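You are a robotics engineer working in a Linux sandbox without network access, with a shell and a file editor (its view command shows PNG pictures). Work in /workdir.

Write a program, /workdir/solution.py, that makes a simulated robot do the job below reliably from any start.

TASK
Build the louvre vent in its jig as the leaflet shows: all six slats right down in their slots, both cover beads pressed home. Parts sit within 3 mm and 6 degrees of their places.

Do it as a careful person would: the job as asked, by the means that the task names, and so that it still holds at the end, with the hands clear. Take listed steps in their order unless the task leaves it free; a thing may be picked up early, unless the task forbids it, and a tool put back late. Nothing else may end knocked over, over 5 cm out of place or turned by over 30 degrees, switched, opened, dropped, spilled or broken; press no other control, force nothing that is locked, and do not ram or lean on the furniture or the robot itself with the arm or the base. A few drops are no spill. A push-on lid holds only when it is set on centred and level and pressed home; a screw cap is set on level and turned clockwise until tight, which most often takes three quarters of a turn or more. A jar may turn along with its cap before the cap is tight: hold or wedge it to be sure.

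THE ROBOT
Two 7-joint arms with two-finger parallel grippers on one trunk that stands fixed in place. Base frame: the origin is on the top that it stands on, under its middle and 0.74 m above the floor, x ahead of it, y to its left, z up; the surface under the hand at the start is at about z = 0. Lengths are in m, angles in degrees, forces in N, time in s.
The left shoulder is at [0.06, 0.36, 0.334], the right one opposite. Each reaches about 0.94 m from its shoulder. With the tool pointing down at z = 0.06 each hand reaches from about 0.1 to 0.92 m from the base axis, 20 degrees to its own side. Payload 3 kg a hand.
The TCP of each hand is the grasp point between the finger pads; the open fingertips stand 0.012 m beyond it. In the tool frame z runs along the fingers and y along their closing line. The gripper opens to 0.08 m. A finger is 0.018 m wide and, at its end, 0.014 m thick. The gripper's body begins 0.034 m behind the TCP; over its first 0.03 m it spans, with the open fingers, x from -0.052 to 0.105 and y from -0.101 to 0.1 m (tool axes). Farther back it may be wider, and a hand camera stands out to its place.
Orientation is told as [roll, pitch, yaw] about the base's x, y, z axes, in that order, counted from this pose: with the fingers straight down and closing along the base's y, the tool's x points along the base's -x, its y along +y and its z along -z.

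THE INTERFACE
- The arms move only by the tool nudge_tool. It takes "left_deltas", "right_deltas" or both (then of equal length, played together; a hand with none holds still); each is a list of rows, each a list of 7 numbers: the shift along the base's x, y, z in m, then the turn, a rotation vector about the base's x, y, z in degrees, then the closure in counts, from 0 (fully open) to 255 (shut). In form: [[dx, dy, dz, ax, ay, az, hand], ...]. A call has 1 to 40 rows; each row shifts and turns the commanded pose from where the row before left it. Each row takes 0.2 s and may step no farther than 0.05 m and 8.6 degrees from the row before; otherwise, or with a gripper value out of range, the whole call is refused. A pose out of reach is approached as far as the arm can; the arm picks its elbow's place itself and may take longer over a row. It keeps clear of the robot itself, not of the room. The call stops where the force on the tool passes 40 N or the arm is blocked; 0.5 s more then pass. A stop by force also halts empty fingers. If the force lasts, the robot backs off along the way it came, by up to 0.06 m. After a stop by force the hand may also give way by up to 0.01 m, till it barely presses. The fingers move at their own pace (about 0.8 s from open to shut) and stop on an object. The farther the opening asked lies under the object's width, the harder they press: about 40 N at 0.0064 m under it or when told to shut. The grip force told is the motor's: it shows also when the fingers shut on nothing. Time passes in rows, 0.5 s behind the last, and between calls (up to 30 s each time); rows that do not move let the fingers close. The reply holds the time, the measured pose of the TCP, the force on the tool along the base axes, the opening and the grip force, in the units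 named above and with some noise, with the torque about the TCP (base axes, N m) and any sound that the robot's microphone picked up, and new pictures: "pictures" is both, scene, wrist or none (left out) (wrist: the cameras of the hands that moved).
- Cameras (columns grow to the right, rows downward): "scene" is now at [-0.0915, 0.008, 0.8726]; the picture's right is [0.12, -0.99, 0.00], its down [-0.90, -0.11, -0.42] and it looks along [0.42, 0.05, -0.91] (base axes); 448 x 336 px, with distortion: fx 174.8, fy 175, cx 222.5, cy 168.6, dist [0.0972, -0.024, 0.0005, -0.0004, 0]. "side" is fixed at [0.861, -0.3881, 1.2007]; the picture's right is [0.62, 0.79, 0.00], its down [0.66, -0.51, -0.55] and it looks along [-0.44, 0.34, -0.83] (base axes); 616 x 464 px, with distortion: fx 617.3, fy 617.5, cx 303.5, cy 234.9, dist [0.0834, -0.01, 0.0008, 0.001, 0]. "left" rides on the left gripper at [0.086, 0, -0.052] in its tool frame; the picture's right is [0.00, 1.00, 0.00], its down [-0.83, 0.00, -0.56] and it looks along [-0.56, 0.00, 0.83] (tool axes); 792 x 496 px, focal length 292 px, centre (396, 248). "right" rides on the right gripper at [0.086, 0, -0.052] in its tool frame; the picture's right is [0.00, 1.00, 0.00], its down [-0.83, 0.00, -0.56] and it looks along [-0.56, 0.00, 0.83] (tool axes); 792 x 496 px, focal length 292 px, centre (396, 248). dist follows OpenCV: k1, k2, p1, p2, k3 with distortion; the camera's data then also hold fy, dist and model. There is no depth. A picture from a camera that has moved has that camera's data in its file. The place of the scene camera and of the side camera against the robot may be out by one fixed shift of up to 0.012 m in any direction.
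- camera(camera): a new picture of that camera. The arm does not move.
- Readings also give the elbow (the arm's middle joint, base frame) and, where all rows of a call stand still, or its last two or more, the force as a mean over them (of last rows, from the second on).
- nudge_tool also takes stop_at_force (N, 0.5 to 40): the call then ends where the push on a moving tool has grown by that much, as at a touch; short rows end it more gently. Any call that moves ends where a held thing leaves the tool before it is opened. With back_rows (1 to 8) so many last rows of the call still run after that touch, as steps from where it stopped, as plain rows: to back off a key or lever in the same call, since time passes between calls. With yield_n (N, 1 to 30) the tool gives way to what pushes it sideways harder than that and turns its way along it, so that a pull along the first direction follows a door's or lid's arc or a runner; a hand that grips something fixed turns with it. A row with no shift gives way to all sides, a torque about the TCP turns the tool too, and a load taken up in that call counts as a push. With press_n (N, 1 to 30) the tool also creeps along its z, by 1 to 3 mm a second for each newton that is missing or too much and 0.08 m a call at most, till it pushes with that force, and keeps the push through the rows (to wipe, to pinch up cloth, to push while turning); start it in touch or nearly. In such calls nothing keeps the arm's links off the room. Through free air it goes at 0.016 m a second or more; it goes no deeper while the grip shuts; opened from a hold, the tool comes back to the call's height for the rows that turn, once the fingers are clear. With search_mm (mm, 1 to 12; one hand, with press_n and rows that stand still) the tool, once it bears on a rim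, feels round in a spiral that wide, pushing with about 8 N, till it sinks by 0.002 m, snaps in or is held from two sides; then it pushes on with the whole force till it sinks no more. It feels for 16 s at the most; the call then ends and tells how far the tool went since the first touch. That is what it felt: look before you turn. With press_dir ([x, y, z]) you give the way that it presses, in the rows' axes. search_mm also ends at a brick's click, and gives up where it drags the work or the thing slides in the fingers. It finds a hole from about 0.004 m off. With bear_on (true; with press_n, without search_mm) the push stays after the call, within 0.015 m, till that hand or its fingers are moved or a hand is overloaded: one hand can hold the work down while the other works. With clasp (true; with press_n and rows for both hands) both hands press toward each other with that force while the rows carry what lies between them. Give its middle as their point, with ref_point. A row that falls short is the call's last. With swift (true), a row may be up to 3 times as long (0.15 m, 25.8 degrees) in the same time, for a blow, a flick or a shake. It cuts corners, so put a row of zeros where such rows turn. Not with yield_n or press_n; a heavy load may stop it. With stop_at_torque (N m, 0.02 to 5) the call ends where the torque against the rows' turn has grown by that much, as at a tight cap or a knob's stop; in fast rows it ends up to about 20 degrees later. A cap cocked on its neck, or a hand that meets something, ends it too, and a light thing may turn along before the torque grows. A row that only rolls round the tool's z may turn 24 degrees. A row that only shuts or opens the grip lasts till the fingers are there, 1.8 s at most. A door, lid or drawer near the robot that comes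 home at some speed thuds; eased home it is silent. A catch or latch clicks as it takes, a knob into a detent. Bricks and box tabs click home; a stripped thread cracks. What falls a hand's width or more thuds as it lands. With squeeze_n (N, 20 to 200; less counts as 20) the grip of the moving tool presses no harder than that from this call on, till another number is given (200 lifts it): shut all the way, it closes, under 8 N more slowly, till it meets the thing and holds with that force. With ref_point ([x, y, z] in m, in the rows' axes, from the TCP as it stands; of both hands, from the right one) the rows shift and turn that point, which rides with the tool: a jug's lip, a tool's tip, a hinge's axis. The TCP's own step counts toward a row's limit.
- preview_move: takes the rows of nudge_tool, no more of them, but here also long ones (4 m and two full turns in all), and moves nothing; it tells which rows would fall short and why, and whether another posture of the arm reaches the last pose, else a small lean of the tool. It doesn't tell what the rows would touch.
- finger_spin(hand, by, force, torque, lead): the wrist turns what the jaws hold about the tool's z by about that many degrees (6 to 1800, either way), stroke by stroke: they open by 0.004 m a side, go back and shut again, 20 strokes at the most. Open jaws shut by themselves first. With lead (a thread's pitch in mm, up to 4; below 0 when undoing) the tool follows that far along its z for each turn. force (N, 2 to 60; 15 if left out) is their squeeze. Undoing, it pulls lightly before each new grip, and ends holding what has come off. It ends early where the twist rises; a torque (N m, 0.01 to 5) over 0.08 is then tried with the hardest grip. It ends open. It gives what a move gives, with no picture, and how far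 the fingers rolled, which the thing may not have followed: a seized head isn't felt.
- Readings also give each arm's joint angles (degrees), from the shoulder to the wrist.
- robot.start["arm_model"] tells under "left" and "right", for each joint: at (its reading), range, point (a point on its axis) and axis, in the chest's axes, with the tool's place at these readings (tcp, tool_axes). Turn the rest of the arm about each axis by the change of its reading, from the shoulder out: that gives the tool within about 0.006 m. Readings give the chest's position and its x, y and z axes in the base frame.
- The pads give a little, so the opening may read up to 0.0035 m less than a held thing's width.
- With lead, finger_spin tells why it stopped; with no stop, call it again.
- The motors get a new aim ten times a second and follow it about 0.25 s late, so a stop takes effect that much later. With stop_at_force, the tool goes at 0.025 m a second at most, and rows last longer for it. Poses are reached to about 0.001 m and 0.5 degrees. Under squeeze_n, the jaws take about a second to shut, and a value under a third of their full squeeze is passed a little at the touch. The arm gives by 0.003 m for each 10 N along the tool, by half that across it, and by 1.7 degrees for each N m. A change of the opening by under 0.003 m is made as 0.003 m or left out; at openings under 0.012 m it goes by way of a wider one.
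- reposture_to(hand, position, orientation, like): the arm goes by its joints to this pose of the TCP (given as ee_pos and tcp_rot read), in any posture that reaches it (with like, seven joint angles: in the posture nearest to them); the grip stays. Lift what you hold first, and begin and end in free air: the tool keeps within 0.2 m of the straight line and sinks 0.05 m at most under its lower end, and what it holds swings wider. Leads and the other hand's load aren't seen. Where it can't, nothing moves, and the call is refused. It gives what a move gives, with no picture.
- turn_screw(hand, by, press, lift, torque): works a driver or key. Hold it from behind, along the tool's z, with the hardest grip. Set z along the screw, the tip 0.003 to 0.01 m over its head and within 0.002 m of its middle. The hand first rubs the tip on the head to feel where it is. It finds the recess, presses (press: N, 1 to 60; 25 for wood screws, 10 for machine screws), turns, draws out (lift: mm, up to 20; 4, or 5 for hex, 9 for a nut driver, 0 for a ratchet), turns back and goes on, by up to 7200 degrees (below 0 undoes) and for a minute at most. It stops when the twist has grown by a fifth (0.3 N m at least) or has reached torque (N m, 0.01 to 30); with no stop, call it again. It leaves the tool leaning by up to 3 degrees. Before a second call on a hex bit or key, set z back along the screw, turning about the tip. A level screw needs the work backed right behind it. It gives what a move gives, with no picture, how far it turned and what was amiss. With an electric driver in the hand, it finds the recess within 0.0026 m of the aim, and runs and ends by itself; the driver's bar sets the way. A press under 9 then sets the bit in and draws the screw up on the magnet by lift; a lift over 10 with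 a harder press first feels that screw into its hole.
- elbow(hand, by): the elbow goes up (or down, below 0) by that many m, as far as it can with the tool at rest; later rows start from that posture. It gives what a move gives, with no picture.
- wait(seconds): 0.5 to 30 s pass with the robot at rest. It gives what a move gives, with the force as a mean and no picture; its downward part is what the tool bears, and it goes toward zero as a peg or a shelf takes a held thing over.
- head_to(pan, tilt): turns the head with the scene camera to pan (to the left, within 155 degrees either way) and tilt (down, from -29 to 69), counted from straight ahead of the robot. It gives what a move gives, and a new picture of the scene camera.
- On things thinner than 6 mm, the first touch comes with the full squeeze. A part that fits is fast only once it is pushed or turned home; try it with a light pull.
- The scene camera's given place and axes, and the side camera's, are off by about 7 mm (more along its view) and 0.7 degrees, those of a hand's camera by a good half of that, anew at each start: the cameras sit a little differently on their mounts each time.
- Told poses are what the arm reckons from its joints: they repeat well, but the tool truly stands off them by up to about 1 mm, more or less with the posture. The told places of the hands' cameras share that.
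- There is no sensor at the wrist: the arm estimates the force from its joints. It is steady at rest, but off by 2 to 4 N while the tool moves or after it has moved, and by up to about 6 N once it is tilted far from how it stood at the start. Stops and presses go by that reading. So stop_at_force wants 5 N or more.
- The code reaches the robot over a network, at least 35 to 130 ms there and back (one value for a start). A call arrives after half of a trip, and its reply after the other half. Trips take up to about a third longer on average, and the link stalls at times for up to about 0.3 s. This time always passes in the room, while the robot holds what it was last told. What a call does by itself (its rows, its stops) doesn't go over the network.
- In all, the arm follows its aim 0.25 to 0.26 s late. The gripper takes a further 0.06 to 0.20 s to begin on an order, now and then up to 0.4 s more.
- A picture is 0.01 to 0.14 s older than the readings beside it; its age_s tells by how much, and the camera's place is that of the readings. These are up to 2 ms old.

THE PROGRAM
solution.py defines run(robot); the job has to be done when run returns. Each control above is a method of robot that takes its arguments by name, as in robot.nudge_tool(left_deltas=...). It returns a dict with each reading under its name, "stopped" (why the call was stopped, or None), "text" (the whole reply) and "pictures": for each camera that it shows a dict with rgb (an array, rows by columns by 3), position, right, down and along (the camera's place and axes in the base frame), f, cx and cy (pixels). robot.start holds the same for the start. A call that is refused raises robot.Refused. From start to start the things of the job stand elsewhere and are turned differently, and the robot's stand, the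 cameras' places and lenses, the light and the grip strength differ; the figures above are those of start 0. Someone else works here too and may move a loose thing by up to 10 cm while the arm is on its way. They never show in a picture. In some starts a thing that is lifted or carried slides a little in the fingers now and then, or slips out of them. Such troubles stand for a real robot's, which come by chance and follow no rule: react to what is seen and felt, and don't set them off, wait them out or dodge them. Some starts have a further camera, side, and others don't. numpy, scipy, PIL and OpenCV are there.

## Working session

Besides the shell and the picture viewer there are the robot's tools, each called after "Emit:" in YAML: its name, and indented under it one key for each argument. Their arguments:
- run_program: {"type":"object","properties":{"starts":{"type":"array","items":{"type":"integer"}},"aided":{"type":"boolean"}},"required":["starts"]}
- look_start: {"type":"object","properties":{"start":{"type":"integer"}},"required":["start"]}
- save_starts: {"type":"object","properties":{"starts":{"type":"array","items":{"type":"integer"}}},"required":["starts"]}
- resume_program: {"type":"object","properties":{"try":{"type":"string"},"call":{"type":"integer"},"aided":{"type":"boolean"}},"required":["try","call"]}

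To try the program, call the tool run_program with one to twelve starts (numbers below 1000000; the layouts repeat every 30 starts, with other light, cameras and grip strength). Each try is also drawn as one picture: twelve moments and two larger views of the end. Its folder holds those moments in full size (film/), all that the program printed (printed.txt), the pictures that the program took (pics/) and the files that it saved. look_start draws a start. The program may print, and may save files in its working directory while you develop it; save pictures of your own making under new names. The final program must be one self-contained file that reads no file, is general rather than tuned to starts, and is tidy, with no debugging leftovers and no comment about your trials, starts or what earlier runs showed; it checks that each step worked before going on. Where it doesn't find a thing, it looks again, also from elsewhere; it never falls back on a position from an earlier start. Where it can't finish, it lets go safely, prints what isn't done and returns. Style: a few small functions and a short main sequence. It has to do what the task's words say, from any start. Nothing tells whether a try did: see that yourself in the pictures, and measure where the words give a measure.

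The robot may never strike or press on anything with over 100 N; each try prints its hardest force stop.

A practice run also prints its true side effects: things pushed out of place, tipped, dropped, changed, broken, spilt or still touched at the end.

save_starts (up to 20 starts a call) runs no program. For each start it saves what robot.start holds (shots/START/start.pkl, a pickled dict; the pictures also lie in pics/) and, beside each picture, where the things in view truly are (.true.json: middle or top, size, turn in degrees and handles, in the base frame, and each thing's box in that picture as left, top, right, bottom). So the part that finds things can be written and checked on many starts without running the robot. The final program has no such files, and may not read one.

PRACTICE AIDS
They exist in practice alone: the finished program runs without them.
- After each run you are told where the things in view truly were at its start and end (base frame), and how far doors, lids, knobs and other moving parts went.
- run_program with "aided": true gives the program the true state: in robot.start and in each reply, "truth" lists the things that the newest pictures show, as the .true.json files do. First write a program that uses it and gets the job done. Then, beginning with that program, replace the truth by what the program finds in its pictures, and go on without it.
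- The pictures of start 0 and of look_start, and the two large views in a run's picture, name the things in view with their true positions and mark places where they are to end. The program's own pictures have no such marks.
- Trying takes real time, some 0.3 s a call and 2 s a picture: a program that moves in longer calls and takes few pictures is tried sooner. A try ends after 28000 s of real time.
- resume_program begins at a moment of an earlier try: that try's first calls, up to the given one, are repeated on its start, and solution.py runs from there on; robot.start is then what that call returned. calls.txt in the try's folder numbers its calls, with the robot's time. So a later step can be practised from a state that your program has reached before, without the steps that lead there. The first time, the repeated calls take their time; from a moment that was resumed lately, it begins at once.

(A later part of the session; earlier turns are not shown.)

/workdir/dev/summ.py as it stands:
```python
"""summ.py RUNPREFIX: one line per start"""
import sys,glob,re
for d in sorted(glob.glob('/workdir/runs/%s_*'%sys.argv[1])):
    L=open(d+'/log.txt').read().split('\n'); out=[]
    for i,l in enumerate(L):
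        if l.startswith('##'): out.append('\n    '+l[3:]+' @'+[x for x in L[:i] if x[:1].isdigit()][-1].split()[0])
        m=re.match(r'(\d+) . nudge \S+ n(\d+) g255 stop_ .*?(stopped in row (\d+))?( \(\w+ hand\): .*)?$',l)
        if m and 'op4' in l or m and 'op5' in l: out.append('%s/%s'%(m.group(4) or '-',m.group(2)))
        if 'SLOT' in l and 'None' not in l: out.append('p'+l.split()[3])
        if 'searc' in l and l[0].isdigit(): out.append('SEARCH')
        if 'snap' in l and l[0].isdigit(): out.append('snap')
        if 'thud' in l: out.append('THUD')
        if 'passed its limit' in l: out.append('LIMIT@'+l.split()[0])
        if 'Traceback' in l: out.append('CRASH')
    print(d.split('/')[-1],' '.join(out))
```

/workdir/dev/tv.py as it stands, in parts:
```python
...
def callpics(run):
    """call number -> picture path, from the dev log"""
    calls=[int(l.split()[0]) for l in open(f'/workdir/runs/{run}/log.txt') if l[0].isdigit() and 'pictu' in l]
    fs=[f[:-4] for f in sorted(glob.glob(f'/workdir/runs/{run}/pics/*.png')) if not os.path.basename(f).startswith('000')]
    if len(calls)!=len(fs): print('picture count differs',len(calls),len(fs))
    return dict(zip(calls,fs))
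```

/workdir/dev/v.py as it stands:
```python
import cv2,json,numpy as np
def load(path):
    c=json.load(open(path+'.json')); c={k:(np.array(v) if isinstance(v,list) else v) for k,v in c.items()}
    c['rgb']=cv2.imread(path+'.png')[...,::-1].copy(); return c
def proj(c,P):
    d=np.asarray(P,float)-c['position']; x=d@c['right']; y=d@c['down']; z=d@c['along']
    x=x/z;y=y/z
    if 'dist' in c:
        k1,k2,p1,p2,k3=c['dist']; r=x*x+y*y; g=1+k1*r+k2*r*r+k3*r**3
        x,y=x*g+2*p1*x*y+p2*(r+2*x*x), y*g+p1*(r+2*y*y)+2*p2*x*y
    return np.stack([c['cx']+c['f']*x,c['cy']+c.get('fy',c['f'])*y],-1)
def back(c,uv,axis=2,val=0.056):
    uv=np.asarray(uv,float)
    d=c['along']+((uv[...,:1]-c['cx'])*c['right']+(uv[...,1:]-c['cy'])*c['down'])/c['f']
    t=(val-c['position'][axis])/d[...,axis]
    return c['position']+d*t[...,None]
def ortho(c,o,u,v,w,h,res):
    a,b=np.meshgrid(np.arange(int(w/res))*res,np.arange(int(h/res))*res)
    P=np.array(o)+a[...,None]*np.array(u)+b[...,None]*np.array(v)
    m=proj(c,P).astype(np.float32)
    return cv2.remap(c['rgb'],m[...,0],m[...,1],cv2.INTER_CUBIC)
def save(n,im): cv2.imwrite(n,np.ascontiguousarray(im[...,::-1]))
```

Emit:
run_program:
  starts: [120,121,122,123,124,125,126,127,128,129,130,132]
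  aided: true

```text
start 120: the program ran to its end; ended at 302 s after 156 calls; force stops 0; side effects: none; picture: runs/021_start120/film.png
truly, at the start (base frame, m): louvre slat middle [0.31, 0.265, 0.043], turned -90.0 degrees; louvre slat middle [0.31, 0.315, 0.043], turned -90.0 degrees; louvre slat middle [0.31, 0.365, 0.043], turned -90.0 degrees; louvre slat middle [0.31, -0.125, 0.043], turned -90.0 degrees; louvre slat middle [0.31, -0.175, 0.043], turned -90.0 degrees; louvre slat middle [0.31, -0.225, 0.043], turned -90.0 degrees; cover bead middle [0.31, -0.3, 0.033], turned 0.0 degrees; cover bead middle [0.31, 0.44, 0.033], turned 0.0 degrees; louvre vent leaflet middle [0.564, 0.061, 0.133], turned -88.0 degrees; blue buffing cloth middle [0.301, 0.605, 0.018], its own corners [[0.192, 0.576, 0.001], [0.3, 0.602, 0.001], [0.421, 0.672, 0.001], [0.324, 0.541, 0.001]], 26% lying open; louvre frame middle [0.31, 0.07, 0.038], turned -90.0 degrees; louvre vent kit board middle [0.31, 0.07, 0.018], turned -90.0 degrees
truly, at the end (base frame, m): louvre slat middle [0.31, 0.143, 0.039], turned -90.0 degrees; louvre slat middle [0.31, 0.114, 0.039], turned -90.0 degrees; louvre slat middle [0.31, 0.085, 0.039], turned -90.0 degrees; louvre slat middle [0.309, 0.056, 0.039], turned -90.0 degrees; louvre slat middle [0.31, 0.027, 0.039], turned -90.0 degrees; louvre slat middle [0.309, -0.002, 0.039], turned -90.0 degrees; cover bead middle [0.236, 0.07, 0.057], turned 90.0 degrees; cover bead middle [0.384, 0.069, 0.057], turned -90.0 degrees; blue buffing cloth middle [0.301, 0.605, 0.018], its own corners [[0.192, 0.576, 0.001], [0.3, 0.602, 0.001], [0.421, 0.672, 0.001], [0.324, 0.541, 0.001]], 26% lying open

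start 121: the program ran to its end; ended at 453 s after 250 calls; force stops 0; side effects: none; picture: runs/021_start121/film.png
truly, at the start (base frame, m): louvre slat middle [0.31, 0.215, 0.043], turned -90.0 degrees; louvre slat middle [0.31, 0.265, 0.043], turned -90.0 degrees; louvre slat middle [0.31, 0.315, 0.043], turned -90.0 degrees; louvre slat middle [0.31, -0.175, 0.043], turned -90.0 degrees; louvre slat middle [0.31, -0.225, 0.043], turned -90.0 degrees; louvre slat middle [0.31, -0.275, 0.043], turned -90.0 degrees; cover bead middle [0.31, -0.35, 0.033], turned 0.0 degrees; cover bead middle [0.31, 0.39, 0.033], turned 0.0 degrees; louvre vent leaflet middle [0.559, -0.038, 0.133], turned -90.0 degrees; louvre frame middle [0.31, 0.02, 0.038], turned -90.0 degrees; louvre vent kit board middle [0.31, 0.02, 0.018], turned -90.0 degrees
truly, at the end (base frame, m): louvre slat middle [0.309, 0.094, 0.039], turned -90.0 degrees; louvre slat middle [0.31, 0.065, 0.039], turned -90.0 degrees; louvre slat middle [0.309, 0.036, 0.039], turned -90.0 degrees; louvre slat middle [0.307, 0.008, 0.053], turned -103.0 degrees; louvre slat middle [0.309, -0.224, 0.043], turned -90.0 degrees; louvre slat middle [0.31, -0.022, 0.039], turned -90.0 degrees; cover bead middle [0.31, -0.35, 0.033], turned 0.0 degrees; cover bead middle [0.31, 0.39, 0.033], turned 0.0 degrees; blue buffing cloth middle [0.301, 0.555, 0.018], its own corners [[0.192, 0.526, 0.001], [0.3, 0.552, 0.001], [0.421, 0.622, 0.001], [0.324, 0.491, 0.001]], 26% lying open
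c80 fit_slat: the slat is not down in its slot
c102 fit_slat: the slat does not enter its slot
c129 fit_slat: the slat does not enter its slot
c155 fit_slat: the slat does not enter its slot
c183 fit_slat: the right hand does not reach its aim
c212 fit_slat: no upright slat is to be seen
c219 fit_slat: no upright slat is to be seen
c226 fit_slat: no upright slat is to be seen
c233 fit_slat: no upright slat is to be seen
c240 fit_slat: no upright slat is to be seen
c247 fit_slat: no upright slat is to be seen
c248 Stopped, as fit_slat has failed 6 times. Not done: slat 6, placing the far bead, pressing the far bead, placing the near bead, pressing the near bead.

start 122: the program ran to its end; ended at 301 s after 160 calls; force stops 0; side effects: none; picture: runs/021_start122/film.png
truly, at the start (base frame, m): louvre slat middle [0.31, 0.215, 0.043], turned -90.0 degrees; louvre slat middle [0.31, 0.265, 0.043], turned -90.0 degrees; louvre slat middle [0.31, 0.315, 0.043], turned -90.0 degrees; louvre slat middle [0.31, -0.175, 0.043], turned -90.0 degrees; louvre slat middle [0.31, -0.225, 0.043], turned -90.0 degrees; louvre slat middle [0.31, -0.275, 0.043], turned -90.0 degrees; cover bead middle [0.31, -0.35, 0.033], turned 0.0 degrees; cover bead middle [0.31, 0.39, 0.033], turned 0.0 degrees; louvre vent leaflet middle [0.576, -0.082, 0.133], turned -90.0 degrees; louvre frame middle [0.31, 0.02, 0.038], turned -90.0 degrees; louvre vent kit board middle [0.31, 0.02, 0.018], turned -90.0 degrees
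truly, at the end (base frame, m): louvre slat middle [0.31, 0.094, 0.039], turned -90.0 degrees; louvre slat middle [0.31, 0.065, 0.039], turned -90.0 degrees; louvre slat middle [0.311, 0.036, 0.039], turned -90.0 degrees; louvre slat middle [0.31, 0.007, 0.039], turned -90.0 degrees; louvre slat middle [0.31, -0.022, 0.039], turned -90.0 degrees; louvre slat middle [0.311, -0.051, 0.039], turned -90.0 degrees; cover bead middle [0.236, 0.021, 0.057], turned 90.0 degrees; cover bead middle [0.384, 0.021, 0.057], turned -90.0 degrees; blue buffing cloth middle [0.301, 0.555, 0.018], its own corners [[0.192, 0.526, 0.001], [0.3, 0.552, 0.001], [0.421, 0.622, 0.001], [0.324, 0.491, 0.001]], 26% lying open

start 123: the program ran to its end; ended at 304 s after 156 calls; force stops 0; side effects: none; picture: runs/021_start123/film.png
truly, at the start (base frame, m): louvre slat middle [0.36, 0.265, 0.043], turned -90.0 degrees; louvre slat middle [0.36, 0.315, 0.043], turned -90.0 degrees; louvre slat middle [0.36, 0.365, 0.043], turned -90.0 degrees; louvre slat middle [0.36, -0.125, 0.043], turned -90.0 degrees; louvre slat middle [0.36, -0.175, 0.043], turned -90.0 degrees; louvre slat middle [0.36, -0.225, 0.043], turned -90.0 degrees; cover bead middle [0.36, -0.3, 0.033], turned 0.0 degrees; cover bead middle [0.36, 0.44, 0.033], turned 0.0 degrees; louvre vent leaflet middle [0.643, 0.039, 0.133], turned -91.0 degrees; louvre frame middle [0.36, 0.07, 0.038], turned -90.0 degrees; louvre vent kit board middle [0.36, 0.07, 0.018], turned -90.0 degrees
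truly, at the end (base frame, m): louvre slat middle [0.359, 0.144, 0.039], turned -90.0 degrees; louvre slat middle [0.359, 0.115, 0.039], turned -90.0 degrees; louvre slat middle [0.36, 0.086, 0.039], turned -90.0 degrees; louvre slat middle [0.36, 0.057, 0.039], turned -90.0 degrees; louvre slat middle [0.36, 0.028, 0.039], turned -90.0 degrees; louvre slat middle [0.359, -0.001, 0.039], turned -90.0 degrees; cover bead middle [0.286, 0.07, 0.057], turned 90.0 degrees; cover bead middle [0.434, 0.071, 0.057], turned -90.0 degrees; blue buffing cloth middle [0.351, 0.605, 0.018], its own corners [[0.242, 0.576, 0.001], [0.35, 0.602, 0.001], [0.471, 0.672, 0.001], [0.374, 0.541, 0.001]], 26% lying open

start 124: the program ran to its end; ended at 291 s after 155 calls; force stops 0; side effects: none; picture: runs/021_start124/film.png
truly, at the start (base frame, m): louvre slat middle [0.36, 0.215, 0.043], turned -90.0 degrees; louvre slat middle [0.36, 0.265, 0.043], turned -90.0 degrees; louvre slat middle [0.36, 0.315, 0.043], turned -90.0 degrees; louvre slat middle [0.36, -0.175, 0.043], turned -90.0 degrees; louvre slat middle [0.36, -0.225, 0.043], turned -90.0 degrees; louvre slat middle [0.36, -0.275, 0.043], turned -90.0 degrees; cover bead middle [0.36, -0.35, 0.033], turned 0.0 degrees; cover bead middle [0.36, 0.39, 0.033], turned 0.0 degrees; louvre vent leaflet middle [0.618, 0.072, 0.133], turned -88.0 degrees; louvre frame middle [0.36, 0.02, 0.038], turned -90.0 degrees; louvre vent kit board middle [0.36, 0.02, 0.018], turned -90.0 degrees
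truly, at the end (base frame, m): louvre slat middle [0.36, 0.094, 0.039], turned -90.0 degrees; louvre slat middle [0.36, 0.065, 0.039], turned -90.0 degrees; louvre slat middle [0.36, 0.036, 0.039], turned -90.0 degrees; louvre slat middle [0.361, 0.007, 0.039], turned -90.0 degrees; louvre slat middle [0.361, -0.022, 0.039], turned -90.0 degrees; louvre slat middle [0.361, -0.051, 0.039], turned -90.0 degrees; cover bead middle [0.287, 0.021, 0.057], turned 90.0 degrees; cover bead middle [0.435, 0.021, 0.057], turned -90.0 degrees; blue buffing cloth middle [0.351, 0.555, 0.018], its own corners [[0.242, 0.526, 0.001], [0.35, 0.552, 0.001], [0.471, 0.622, 0.001], [0.374, 0.491, 0.001]], 26% lying open

start 125: the program ran to its end; ended at 287 s after 154 calls; force stops 0; side effects: none; picture: runs/021_start125/film.png
truly, at the start (base frame, m): louvre slat middle [0.31, 0.215, 0.043], turned -90.0 degrees; louvre slat middle [0.31, 0.265, 0.043], turned -90.0 degrees; louvre slat middle [0.31, 0.315, 0.043], turned -90.0 degrees; louvre slat middle [0.31, -0.175, 0.043], turned -90.0 degrees; louvre slat middle [0.31, -0.225, 0.043], turned -90.0 degrees; louvre slat middle [0.31, -0.275, 0.043], turned -90.0 degrees; cover bead middle [0.31, -0.35, 0.033], turned 0.0 degrees; cover bead middle [0.31, 0.39, 0.033], turned 0.0 degrees; louvre vent leaflet middle [0.58, 0.081, 0.133], turned -89.0 degrees; louvre frame middle [0.31, 0.02, 0.038], turned -90.0 degrees; louvre vent kit board middle [0.31, 0.02, 0.018], turned -90.0 degrees
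truly, at the end (base frame, m): louvre slat middle [0.31, 0.094, 0.039], turned -90.0 degrees; louvre slat middle [0.311, 0.065, 0.039], turned -90.0 degrees; louvre slat middle [0.31, 0.036, 0.039], turned -90.0 degrees; louvre slat middle [0.31, 0.007, 0.039], turned -90.0 degrees; louvre slat middle [0.31, -0.022, 0.039], turned -90.0 degrees; louvre slat middle [0.31, -0.051, 0.039], turned -90.0 degrees; cover bead middle [0.236, 0.02, 0.057], turned 90.0 degrees; cover bead middle [0.384, 0.02, 0.057], turned -90.0 degrees; blue buffing cloth middle [0.301, 0.555, 0.018], its own corners [[0.192, 0.526, 0.001], [0.3, 0.552, 0.001], [0.421, 0.622, 0.001], [0.324, 0.491, 0.001]], 26% lying open

start 126: the program ran to its end; ended at 293 s after 154 calls; force stops 0; side effects: none; picture: runs/021_start126/film.png
truly, at the start (base frame, m): louvre slat middle [0.36, 0.265, 0.043], turned -90.0 degrees; louvre slat middle [0.36, 0.315, 0.043], turned -90.0 degrees; louvre slat middle [0.36, 0.365, 0.043], turned -90.0 degrees; louvre slat middle [0.36, -0.125, 0.043], turned -90.0 degrees; louvre slat middle [0.36, -0.175, 0.043], turned -90.0 degrees; louvre slat middle [0.36, -0.225, 0.043], turned -90.0 degrees; cover bead middle [0.36, -0.3, 0.033], turned 0.0 degrees; cover bead middle [0.36, 0.44, 0.033], turned 0.0 degrees; louvre vent leaflet middle [0.621, 0.105, 0.133], turned -91.0 degrees; louvre frame middle [0.36, 0.07, 0.038], turned -90.0 degrees; louvre vent kit board middle [0.36, 0.07, 0.018], turned -90.0 degrees
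truly, at the end (base frame, m): louvre slat middle [0.36, 0.144, 0.039], turned -90.0 degrees; louvre slat middle [0.361, 0.115, 0.039], turned -90.0 degrees; louvre slat middle [0.361, 0.086, 0.039], turned -90.0 degrees; louvre slat middle [0.361, 0.057, 0.039], turned -90.0 degrees; louvre slat middle [0.361, 0.028, 0.039], turned -90.0 degrees; louvre slat middle [0.36, -0.001, 0.039], turned -90.0 degrees; cover bead middle [0.286, 0.07, 0.057], turned 90.0 degrees; cover bead middle [0.434, 0.07, 0.057], turned -90.0 degrees; blue buffing cloth middle [0.351, 0.605, 0.018], its own corners [[0.242, 0.576, 0.001], [0.35, 0.602, 0.001], [0.471, 0.672, 0.001], [0.374, 0.541, 0.001]], 26% lying open

start 127: the program ran to its end; ended at 292 s after 154 calls; force stops 0; side effects: none; picture: runs/021_start127/film.png
truly, at the start (base frame, m): louvre slat middle [0.31, 0.315, 0.043], turned -90.0 degrees; louvre slat middle [0.31, 0.365, 0.043], turned -90.0 degrees; louvre slat middle [0.31, 0.415, 0.043], turned -90.0 degrees; louvre slat middle [0.31, -0.075, 0.043], turned -90.0 degrees; louvre slat middle [0.31, -0.125, 0.043], turned -90.0 degrees; louvre slat middle [0.31, -0.175, 0.043], turned -90.0 degrees; cover bead middle [0.31, -0.25, 0.033], turned 0.0 degrees; cover bead middle [0.31, 0.49, 0.033], turned 0.0 degrees; louvre vent leaflet middle [0.596, 0.053, 0.133], turned -90.0 degrees; louvre frame middle [0.31, 0.12, 0.038], turned -90.0 degrees
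truly, at the end (base frame, m): louvre slat middle [0.31, 0.194, 0.039], turned -90.0 degrees; louvre slat middle [0.31, 0.165, 0.039], turned -90.0 degrees; louvre slat middle [0.31, 0.136, 0.039], turned -90.0 degrees; louvre slat middle [0.31, 0.107, 0.039], turned -90.0 degrees; louvre slat middle [0.31, 0.078, 0.039], turned -90.0 degrees; louvre slat middle [0.31, 0.049, 0.039], turned -90.0 degrees; cover bead middle [0.236, 0.121, 0.057], turned 90.0 degrees; cover bead middle [0.384, 0.121, 0.057], turned -90.0 degrees; blue buffing cloth middle [0.301, 0.655, 0.018], its own corners [[0.192, 0.626, 0.001], [0.3, 0.652, 0.001], [0.421, 0.722, 0.001], [0.324, 0.591, 0.001]], 26% lying open

start 128: the program ran to its end; ended at 291 s after 154 calls; force stops 0; side effects: none; picture: runs/021_start128/film.png
truly, at the start (base frame, m): louvre slat middle [0.31, 0.215, 0.043], turned -90.0 degrees; louvre slat middle [0.31, 0.265, 0.043], turned -90.0 degrees; louvre slat middle [0.31, 0.315, 0.043], turned -90.0 degrees; louvre slat middle [0.31, -0.175, 0.043], turned -90.0 degrees; louvre slat middle [0.31, -0.225, 0.043], turned -90.0 degrees; louvre slat middle [0.31, -0.275, 0.043], turned -90.0 degrees; cover bead middle [0.31, -0.35, 0.033], turned 0.0 degrees; cover bead middle [0.31, 0.39, 0.033], turned 0.0 degrees; louvre vent leaflet middle [0.583, -0.034, 0.133], turned -85.0 degrees
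truly, at the end (base frame, m): louvre slat middle [0.309, 0.094, 0.039], turned -90.0 degrees; louvre slat middle [0.31, 0.065, 0.039], turned -90.0 degrees; louvre slat middle [0.31, 0.036, 0.039], turned -90.0 degrees; louvre slat middle [0.31, 0.007, 0.039], turned -90.0 degrees; louvre slat middle [0.31, -0.022, 0.039], turned -90.0 degrees; louvre slat middle [0.31, -0.051, 0.039], turned -90.0 degrees; cover bead middle [0.236, 0.02, 0.057], turned 90.0 degrees; cover bead middle [0.384, 0.02, 0.057], turned -90.0 degrees; blue buffing cloth middle [0.301, 0.555, 0.018], its own corners [[0.192, 0.526, 0.001], [0.3, 0.552, 0.001], [0.421, 0.622, 0.001], [0.324, 0.491, 0.001]], 26% lying open

start 129: the program ran to its end; ended at 303 s after 154 calls; force stops 0; side effects: none; picture: runs/021_start129/film.png
truly, at the start (base frame, m): louvre slat middle [0.36, 0.265, 0.043], turned -90.0 degrees; louvre slat middle [0.36, 0.315, 0.043], turned -90.0 degrees; louvre slat middle [0.36, 0.365, 0.043], turned -90.0 degrees; louvre slat middle [0.36, -0.125, 0.043], turned -90.0 degrees; louvre slat middle [0.36, -0.175, 0.043], turned -90.0 degrees; louvre slat middle [0.36, -0.225, 0.043], turned -90.0 degrees; cover bead middle [0.36, -0.3, 0.033], turned 0.0 degrees; cover bead middle [0.36, 0.44, 0.033], turned 0.0 degrees; louvre vent leaflet middle [0.623, 0.024, 0.133], turned -91.0 degrees; louvre frame middle [0.36, 0.07, 0.038], turned -90.0 degrees; louvre vent kit board middle [0.36, 0.07, 0.018], turned -90.0 degrees
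truly, at the end (base frame, m): louvre slat middle [0.36, 0.144, 0.039], turned -90.0 degrees; louvre slat middle [0.36, 0.115, 0.039], turned -90.0 degrees; louvre slat middle [0.36, 0.086, 0.039], turned -90.0 degrees; louvre slat middle [0.36, 0.057, 0.039], turned -90.0 degrees; louvre slat middle [0.36, 0.028, 0.039], turned -90.0 degrees; louvre slat middle [0.36, -0.001, 0.039], turned -90.0 degrees; cover bead middle [0.286, 0.071, 0.057], turned 90.0 degrees; cover bead middle [0.434, 0.071, 0.057], turned -90.0 degrees; blue buffing cloth middle [0.351, 0.605, 0.018], its own corners [[0.242, 0.576, 0.001], [0.35, 0.602, 0.001], [0.471, 0.672, 0.001], [0.374, 0.541, 0.001]], 26% lying open

start 130: the program ran to its end; ended at 318 s after 160 calls; force stops 1, the hardest at 44 N; side effects: none; picture: runs/021_start130/film.png
truly, at the start (base frame, m): louvre slat middle [0.36, 0.215, 0.043], turned -90.0 degrees; louvre slat middle [0.36, 0.265, 0.043], turned -90.0 degrees; louvre slat middle [0.36, 0.315, 0.043], turned -90.0 degrees; louvre slat middle [0.36, -0.175, 0.043], turned -90.0 degrees; louvre slat middle [0.36, -0.225, 0.043], turned -90.0 degrees; louvre slat middle [0.36, -0.275, 0.043], turned -90.0 degrees; cover bead middle [0.36, -0.35, 0.033], turned 0.0 degrees; cover bead middle [0.36, 0.39, 0.033], turned 0.0 degrees; louvre vent leaflet middle [0.617, 0.058, 0.133], turned -93.0 degrees
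truly, at the end (base frame, m): louvre slat middle [0.365, 0.176, 0.023], turned -95.0 degrees; louvre slat middle [0.36, 0.095, 0.039], turned -90.0 degrees; louvre slat middle [0.36, 0.065, 0.039], turned -90.0 degrees; louvre slat middle [0.36, 0.037, 0.039], turned -90.0 degrees; louvre slat middle [0.36, 0.008, 0.039], turned -90.0 degrees; louvre slat middle [0.36, -0.021, 0.039], turned -90.0 degrees; cover bead middle [0.36, -0.35, 0.033], turned 0.0 degrees; cover bead middle [0.36, 0.39, 0.033], turned 0.0 degrees; blue buffing cloth middle [0.351, 0.555, 0.018], its own corners [[0.242, 0.526, 0.001], [0.35, 0.552, 0.001], [0.471, 0.622, 0.001], [0.374, 0.491, 0.001]], 26% lying open
c26 fit_slat: the part slipped out of the fingers
c98 fit_slat: the part slipped out of the fingers
c105 fit_slat: no upright slat is to be seen
c112 fit_slat: no upright slat is to be seen
c132 fit_slat: no upright slat is to be seen
c137 fit_slat: no upright slat is to be seen
c142 fit_slat: no upright slat is to be seen
c147 fit_slat: no upright slat is to be seen
c152 fit_slat: no upright slat is to be seen
c157 fit_slat: no upright slat is to be seen
c158 Stopped, as fit_slat has failed 6 times. Not done: slat 6, placing the far bead, pressing the far bead, placing the near bead, pressing the near bead.

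start 132: the program ran to its end; ended at 258 s after 141 calls; force stops 0; side effects: none; picture: runs/021_start132/film.png
truly, at the start (base frame, m): louvre slat middle [0.36, 0.265, 0.043], turned -90.0 degrees; louvre slat middle [0.36, 0.315, 0.043], turned -90.0 degrees; louvre slat middle [0.36, 0.365, 0.043], turned -90.0 degrees; louvre slat middle [0.36, -0.125, 0.043], turned -90.0 degrees; louvre slat middle [0.36, -0.175, 0.043], turned -90.0 degrees; louvre slat middle [0.36, -0.225, 0.043], turned -90.0 degrees; cover bead middle [0.36, -0.3, 0.033], turned 0.0 degrees; cover bead middle [0.36, 0.44, 0.033], turned 0.0 degrees; louvre vent leaflet middle [0.632, 0.158, 0.133], turned -87.0 degrees; louvre frame middle [0.36, 0.07, 0.038], turned -90.0 degrees
truly, at the end (base frame, m): louvre slat middle [0.36, 0.145, 0.039], turned -90.0 degrees; louvre slat middle [0.36, 0.116, 0.039], turned -90.0 degrees; louvre slat middle [0.36, 0.087, 0.039], turned -90.0 degrees; louvre slat middle [0.361, 0.058, 0.039], turned -90.0 degrees; louvre slat middle [0.36, 0.028, 0.039], turned -90.0 degrees; louvre slat middle [0.363, -0.176, 0.038], turned -63.0 degrees; cover bead middle [0.36, -0.3, 0.033], turned 0.0 degrees; cover bead middle [0.36, 0.44, 0.033], turned 0.0 degrees; blue buffing cloth middle [0.351, 0.605, 0.018], its own corners [[0.242, 0.576, 0.001], [0.35, 0.602, 0.001], [0.471, 0.672, 0.001], [0.374, 0.541, 0.001]], 26% lying open; louvre vent leaflet middle [0.632, 0.158, 0.133], turned -87.0 degrees
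c103 fit_slat: the part slipped out of the fingers
c110 fit_slat: the right hand does not reach its aim
c117 fit_slat: the right hand does not reach its aim
c124 fit_slat: the right hand does not reach its aim
c131 fit_slat: the right hand does not reach its aim
c138 fit_slat: the right hand does not reach its aim
c139 Stopped, as fit_slat has failed 6 times. Not done: slat 6, placing the far bead, pressing the far bead, placing the near bead, pressing the near bead.
```

```bash
cd /workdir/dev && python3 summ.py 021 | grep -v "no upright\|does not reach"; echo; cut -c1-200 ../runs/021_start121/log.txt | sed -n '/^6[6-9] /,/^81 /p'
```

```text
021_start120 -/16 p-0.3 -/17 p-0.2 -/17 p-0.2 -/16 p-0.1 -/16 p-0.2 -/16 p0.2 SEARCH snap SEARCH snap
021_start121 -/16 p-0.1 -/17 p0.1 16/16 p-0.0 16/16 
    fit_slat: the slat is not down in its slot @80 -/17 8/11 -/11 
    fit_slat: the slat does not enter its slot @102 -/11 -/16 11/11 8/12 
    fit_slat: the slat does not enter its slot @129 11/11 17/17 8/12 9/12 
    fit_slat: the slat does not enter its slot @155 11/11 -/17 11/11 
    Stopped, as fit_slat has failed 6 times. Not done: slat 6, placing the far bead, pressing the far bead, placing the near bead, pressing the near bead. @248
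021_start122 -/17 p-0.2 -/17 p15.3 p-0.1 -/16 p-0.2 -/17 p0.2 16/16 p0.2 -/17 p0.7 snap snap
021_start123 -/16 p-0.1 -/17 p-0.2 -/16 p-0.1 16/16 p0.2 -/16 p0.0 -/16 p0.6 SEARCH snap SEARCH snap
021_start124 -/16 p-0.3 -/16 p-0.2 -/17 p0.0 -/16 p-0.1 -/16 p-0.0 -/17 p0.3 SEARCH snap snap
021_start125 -/17 p-0.2 -/17 p-0.3 -/16 p0.0 -/17 p-0.1 -/17 p-0.1 16/16 p0.3 snap snap
021_start126 16/16 p-0.2 -/16 p0.0 -/16 p0.1 -/17 p-0.2 -/17 p0.1 -/16 p-0.2 snap snap
021_start127 -/17 p-0.1 -/17 p0.0 -/16 p0.3 -/16 p0.1 -/16 p0.1 -/17 p0.2 snap snap
021_start128 -/17 p-0.1 -/16 p-0.0 -/16 p-0.1 -/16 p-0.1 -/16 p-0.2 -/16 p-0.0 snap snap
021_start129 -/16 p-0.3 16/16 p0.2 -/16 p0.1 -/17 p-0.2 -/17 p-0.2 -/16 p-0.1 snap snap
021_start130 
    fit_slat: the part slipped out of the fingers @26 -/17 p-0.3 -/17 p0.2 17/17 p-0.1 -/17 p0.1 
    fit_slat: the part slipped out of the fingers @98 
    Stopped, as fit_slat has failed 6 times. Not done: slat 6, placing the far bead, pressing the far bead, placing the near bead, pressing the near bead. @158 LIMIT@159
021_start132 -/17 p-0.2 -/17 p-0.2 -/17 p-0.2 -/16 p-0.2 -/17 p-0.2 
    fit_slat: the part slipped out of the fingers @103 
    Stopped, as fit_slat has failed 6 times. Not done: slat 6, placing the far bead, pressing the far bead, placing the near bead, pressing the near bead. @139

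66 r nudge t129 n14 g0 pictu [372.4 -10.7 156. ] [0.1, 19.8, -0.1] F [-0.1, 0.4, 0.5] T [-0.13, 0.05, -0.04] op80.0 [ 11  12  33 133   9  52  38] 
   fit frame [66] sup 0.94 moved [-0.26 -0.19  0.25  0.    0.    0.09] at [310.1  19.1  55. ] [-0.   0.   0.1] ERR [ 0.1 -0.9 -1. ] true yaw -90.0 tilt 0 
   SLOT 3 proud None sups 0.00 0.01 0.00 0.00 0.00 0.00 0.00 0.00 0.05 ERR [  1.2 -53.5  22.3] true yaw -90.0 tilt 46
67 r nudge t131 n8 g0 pictu [ 373.3 -230.9  181.5] [0.0, 20.2, 0.3] F [-0.1, 2.6, 0.3] T [-0.29, 0.28, -0.02] op80.0 [ -1 -11  21 153  12  58  10] 
   search 67 [[310.0, -226.0], [312.0, -274.0], [311.0, -176.0]]
68 r nudge t132 n4 g0 pictu [ 374.2 -176.1  131.3] [0.3, 20.0, 0.4] F [0.7, 0.4, 0.9] T [-0.1, 0.21, 0.0] op80.0 [  2   0  26 150  12  48  17] 
   search 68 [[312.0, -177.0]]
   fit slat [68] sup 0.97 moved [-0.01  0.82  0.25 -0.01  0.    0.82] at [ 312.4 -176.1   42.2] [-0.   0.  -0.1] ERR [ 2.4 -1.1 -0.8] true yaw -90.0 tilt 0 
69 r nudge t134 n4 g172  [ 312.6 -176.   105.4] [0.0, 17.0, -0.2] F [1.1, 0.7, 0.0] T [-0.29, 0.29, 0.01] op25.8 [  6  -4  29 162  19  37  18] 
70 r nudge t137 n11 g172 stop_ [ 312.7 -176.    65.7] [-0.1, 17.0, -0.2] F [0.6, 1.5, 1.2] T [-0.18, 0.11, -0.05] op25.8 [  5   6  28 161  14  29  20] 
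71 r nudge t138 n1 g255  [ 312.6 -175.9   65.7] [0.0, 17.0, -0.1] F [0.9, 2.2, 1.6] T [-0.17, 0.12, 0.01] op5.0 [  5   6  28 161  14  28  20] 
72 r nudge t140 n7 g255  [ 311.8 -176.   130.1] [0.0, 17.0, -0.2] F [0.3, 1.9, -1.0] T [-0.29, 0.32, 0.0] op5.0 [  6 -10  28 162  21  43  17] 
73 r nudge t142 n6 g255 pictu [324.6 -40.  110.6] [32.5, 17.0, 10.7] F [0.8, 0.7, 0.0] T [-0.29, 0.23, -0.07] op5.0 [ 13   8  30 150  63  37 -20] 
   fit frame [73] sup 0.92 moved [ 0.13  0.23 -0.29 -0.    0.    0.  ] at [310.3  19.4  54.7] [-0.   0.   0.1] ERR [ 0.3 -0.7 -1.3] true yaw -90.0 tilt 0 
   fit slat [73] sup 0.94 moved [-0.   -0.69  0.22  0.    0.   -0.01] at [323.2 -28.7  90.3] [31.   2.5  1.6] ERR [ 2.2 -0.7 -1.7] true yaw -90.0 tilt 32 
74 r nudge t143 n1 g255  [310.3 -38.9  97.5] [32.0, 14.7, 9.2] F [1.1, 1.2, 1.2] T [-0.6, 0.1, 0.0] op5.0 [ 14   9  32 152  70  31 -25] 
75 r nudge t146 n16 g255 stop_ [311.5 -29.1  88.7] [32.2, 15.0, 9.3] F [0.4, 0.3, 1.1] T [-0.23, 0.17, -0.19] op5.0 [ 11  12  35 150  70  29 -25] stopped in row 16 (right hand): TOUCH
76 r nudge t148 n1 g191  [310.9 -29.5  89.2] [32.1, 14.4, 9.2] F [0.3, 0.3, 0.5] T [-0.26, 0.13, -0.21] op20.0 [ 11  12  35 150  71  28 -26] 
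77 r nudge t148 n2 g191  [310.8 -29.5  89.1] [32.1, 14.4, 9.2] F [0.4, 0.3, 0.6] T [-0.24, 0.13, -0.19] op20.0 [ 11  12  35 150  71  28 -26] 
78 r nudge t150 n1 g255  [310.8 -29.5  89.1] [32.1, 14.4, 9.2] F [0.4, 0.4, 0.5] T [-0.26, 0.14, -0.2] op0.0 [ 11  12  35 150  71  28 -26] 
79 r nudge t151 n4 g255  [310.4 -29.4 118.1] [32.1, 14.4, 9.2] F [0.1, 1.5, 0.2] T [-0.39, 0.13, -0.01] op0.0 [ 11   5  35 152  68  33 -21] 
80 r nudge t153 n6 g255 pictu [373.2 -11.2 156.6] [0.2, 19.7, 0.1] F [-0.6, 0.5, 0.0] T [-0.34, 0.14, 0.16] op0.0 [ 17  11  27 133  11  52  36] 
   fit frame [80] sup 0.91 moved [ 0.04 -0.09  0.09  0.   -0.   -0.02] at [310.3  19.3  54.8] [-0.   0.   0.1] ERR [ 0.3 -0.7 -1.2] true yaw -90.0 tilt 0 
   SLOT 3 proud None sups 0.02 0.02 0.02 0.02 0.02 0.03 0.02 0.02 0.04 ERR [  2.4 -12.2   9. ] true yaw -92.0 tilt 52
## fit_slat: the slat is not down in its slot
81 r nudge t154 n3 g255  [372.7 -11.3 176.1] [0.2, 19.2, 0.1] F [1.3, 1.5, -1.7] T [-0.4, 0.34, -0.02] op0.0 [ 17   8  27 133  12  54  36] 
```

```bash
cd /workdir/dev && cut -c1-200 ../runs/021_start130/log.txt | sed -n '/^2[2-9] /,/^28 /p' | head -12; echo ...; cut -c1-200 ../runs/021_start130/log.txt | sed -n '/^95 /,/^100 /p'; grep limit ../runs/021_start130/log.txt | cut -c1-250; echo; cut -c1-200 ../runs/021_start132/log.txt | sed -n '/^100 /,/^111 /p'
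```

```text
22 l nudge t49 n4 g172  [360.  215.  105.5] [0.2, 17.1, -0.1] F [0.5, 0.7, -1.1] T [-0.04, 0.05, -0.05] op25.9 [ 12   0  12 158  11  39  15] 
23 l nudge t52 n10 g172 stop_ [360.7 214.9  66.3] [0.3, 17.1, -0.1] F [-2.1, 0.3, -1.2] T [-0.21, 0.04, -0.02] op25.9 [ 12   8  12 157   9  32  15] 
24 l nudge t53 n1 g255  [360.7 215.   66.3] [-0.3, 17.1, -0.3] F [-2.5, 0.3, -0.6] T [-0.25, 0.12, 0.08] op5.2 [ 11   8  12 157  10  32  14] 
25 l nudge t55 n7 g255  [360.  215.  130.5] [-0.3, 17.2, -0.3] F [0.7, -0.4, -2.0] T [-0.02, 0.13, -0.06] op5.2 [ 11  -5  12 158  12  44  14] 
26 l nudge t56 n7 g255 pictu [370.2 101.1 117.3] [22.2, 17.4, 7.4] F [0.4, 1.0, -2.1] T [-0.08, 0.32, 0.06] op0.0 [ 21  14  20 135  -8  60  51] stopped in row 4 (left hand): the held thing left the to
## fit_slat: the part slipped out of the fingers
27 l nudge t57 n3 g255  [370.  101.  137.5] [22.1, 17.5, 7.4] F [0.8, 2.0, -2.4] T [-0.17, 0.26, 0.1] op0.0 [ 20  11  20 135  -7  63  50] 
28 l nudge t59 n5 g255 pictu [423.6  76.2 157.8] [0.2, 19.6, 0.0] F [-0.3, 0.7, -0.4] T [-0.04, 0.12, -0.02] op0.0 [ 14  10  20 133   9  54  28] 
29 l nudge t61 n7 g255 pictu [422.9 269.8 182.8] [0.1, 20.0, -0.1] F [0.1, -0.5, -1.5] T [-0.05, 0.07, -0.06] op0.0 [  2  -5  10 146   6  58   8] 
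   search 29 [[359.0, 312.0], [359.0, 264.0]]
30 l nudge t63 n4 g255 pictu [422.  264.2 132.2] [0.1, 20.0, -0.1] F [-1.3, 1.1, -1.3] T [-0.21, 0.01, 0.06] op0.0 [  3   2  10 147   5  50   9] 
   search 30 [[360.0, 265.0]]
...
95 r nudge t182 n4 g172  [ 361.1 -274.6  105.4] [0.0, 16.8, 0.1] F [3.6, 0.7, -0.1] T [0.11, 0.2, -0.03] op25.9 [  2  -3  13 161   8  39   8] 
96 r nudge t184 n10 g172 stop_ [ 361.3 -273.9   65.8] [0.0, 16.8, 0.1] F [0.5, 0.5, 2.0] T [-0.12, -0.18, 0.02] op25.9 [  1   6  13 160   6  31   9] 
97 r nudge t186 n1 g255  [ 361.2 -273.9   65.5] [0.0, 16.8, 0.1] F [0.2, 0.6, 1.8] T [-0.14, -0.21, 0.03] op5.2 [  1   6  13 160   6  31   9] 
98 r nudge t187 n7 g255  [ 361.1 -273.7   99.6] [0.0, 16.7, 0.1] F [1.0, 0.3, -1.4] T [-0.2, 0.15, -0.29] op0.0 [  2  -2  13 161   8  37   8] stopped in row 4 (right hand): the held thing left the too
## fit_slat: the part slipped out of the fingers
99 r nudge t188 n3 g255  [ 360.8 -273.7  125.9] [0.0, 16.7, 0.1] F [3.3, 0.1, -0.6] T [-0.16, 0.34, -0.25] op0.0 [  2  -7  13 161   9  43   8] 
100 r nudge t190 n9 g255 pictu [423.4 -37.4 157.6] [0.0, 19.9, 0.0] F [1.0, -0.4, 0.1] T [-0.09, -0.21, -0.07] op0.0 [ 15  14  24 128   8  55  33] 
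159 r nudge t313 n2 g255  [420.4 261.2 296. ] [-6.0, 22.2, -3.3] F [1.6, -0.6, 1.1] T [-0.18, 0.05, -0.26] op0.0 [ 43  55  29  42  -6 101  66] stopped in row 2 (left hand): the force on the tool passed its limit at 44 N (the readings are from after t

100 r nudge t186 n11 g172 stop_ [ 360.9 -225.6   65.8] [-0.1, 17.1, -0.2] F [-0.6, 0.6, 1.3] T [-0.15, -0.16, 0.09] op25.9 [  9   7  13 158   9  32  14] 
101 r nudge t187 n1 g255  [ 360.9 -225.6   65.9] [-0.1, 17.1, -0.2] F [-0.6, 0.6, 1.3] T [-0.14, -0.18, 0.09] op5.0 [  8   7  13 158   9  32  14] 
102 r nudge t189 n7 g255  [ 360.  -225.8  130.9] [-0.1, 17.1, -0.2] F [-1.2, 0.8, -0.5] T [-0.17, -0.2, -0.06] op5.0 [  9  -6  14 158  11  44  13] 
103 r nudge t190 n7 g255 pictu [ 367.5 -140.4  120.6] [15.4, 17.9, 5.0] F [-3.8, -0.6, 1.1] T [0.08, -0.46, -0.05] op0.0 [ 14   2  16 152  33  41  -1] stopped in row 3 (right hand): the held thing lef
## fit_slat: the part slipped out of the fingers
104 r nudge t191 n3 g255  [ 366.9 -140.1  140.8] [15.4, 17.8, 5.0] F [-3.2, -0.8, 0.9] T [0.13, -0.46, -0.14] op0.0 [ 13  -2  16 153  32  44   0] 
105 r nudge t193 n6 g255 pictu [423.3 -18.5 156.8] [0.0, 19.9, -0.3] F [-1.1, -0.4, 0.9] T [-0.1, -0.39, -0.1] op0.0 [ 21  15  18 126  10  55  34] 
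   fit frame [105] sup 0.98 moved [-0.01  0.01  0.05 -0.01 -0.   -0.02] at [360.4  69.9  55.5] [-0.1  0.  -0. ] ERR [ 0.4 -1.1 -0.5] true yaw -90.0 tilt 0 
   SLOT 5 proud None sups 0.00 0.00 0.00 0.00 0.00 0.00 0.00 0.00 0.00 ERR [  0.3 -29.4  -0.4] true yaw -90.0 tilt 46
106 r nudge t195 n7 g255 pictu [ 422.9 -180.6  182.4] [0.1, 19.9, -0.2] F [-0.1, 0.6, 1.0] T [-0.18, -0.17, 0.09] op0.0 [ 12  -1  12 141  10  58  17] 
   search 106 []
107 r nudge t197 n5 g255 pictu [ 423.2 -180.   282.9] [0.0, 20.0, 0.2] F [-0.3, -0.3, 0.3] T [-0.02, -0.16, -0.09] op0.0 [ 12 -10  11 135  10  74  18] 
   search 107 []
108 r nudge t200 n15 g255 pictu [423.4 302.9 233.3] [0.0, 20.0, 0.3] F [-1.5, -0.2, 0.0] T [-0.06, -0.27, -0.04] op0.0 [48 61 21 40 -1 91 60]  right hand out of reach, approached as far as the arm can
109 r nudge t201 n3 g255 pictu [423.7 302.7 233.6] [0.0, 20.0, 0.3] F [-1.5, -0.2, 0.2] T [-0.06, -0.28, -0.06] op0.0 [48 61 21 40 -1 91 60]  right hand out of reach, approached as far as the arm can:
110 r nudge t202 n3 g255 pictu [423.7 302.7 233.5] [0.0, 20.0, 0.3] F [-1.5, -0.3, 0.2] T [-0.06, -0.27, -0.06] op0.0 [48 61 21 40 -1 91 60]  right hand out of reach, approached as far as the arm can:
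## fit_slat: the right hand does not reach its aim
111 r nudge t203 n2 g255  [423.8 302.6 243.8] [0.1, 20.0, 0.3] F [-1.5, -1.3, -0.5] T [0.05, -0.16, -0.08] op0.0 [49 61 21 38 -1 93 61]  right hand out of reach, approached as far as the arm can: row 
```

```bash
cd /workdir/dev && python3 - <<'EOF'
from tv import *
ims=[]
for run,c in (('021_start130',29),('021_start132',106),('021_start121',80),('021_start130',101)):
    cp=callpics(run); ims.append(load(cp[c])['rgb'])
save('t.png',np.vstack([np.hstack(ims[:2]),np.hstack(ims[2:])]))
EOF
ls ../runs/021_start130/film
```

```text
00_0s.png
01_18s.png
02_42s.png
03_59s.png
04_84s.png
05_99s.png
06_126s.png
07_153s.png
08_190s.png
09_225s.png
10_285s.png
11_318s.png
```

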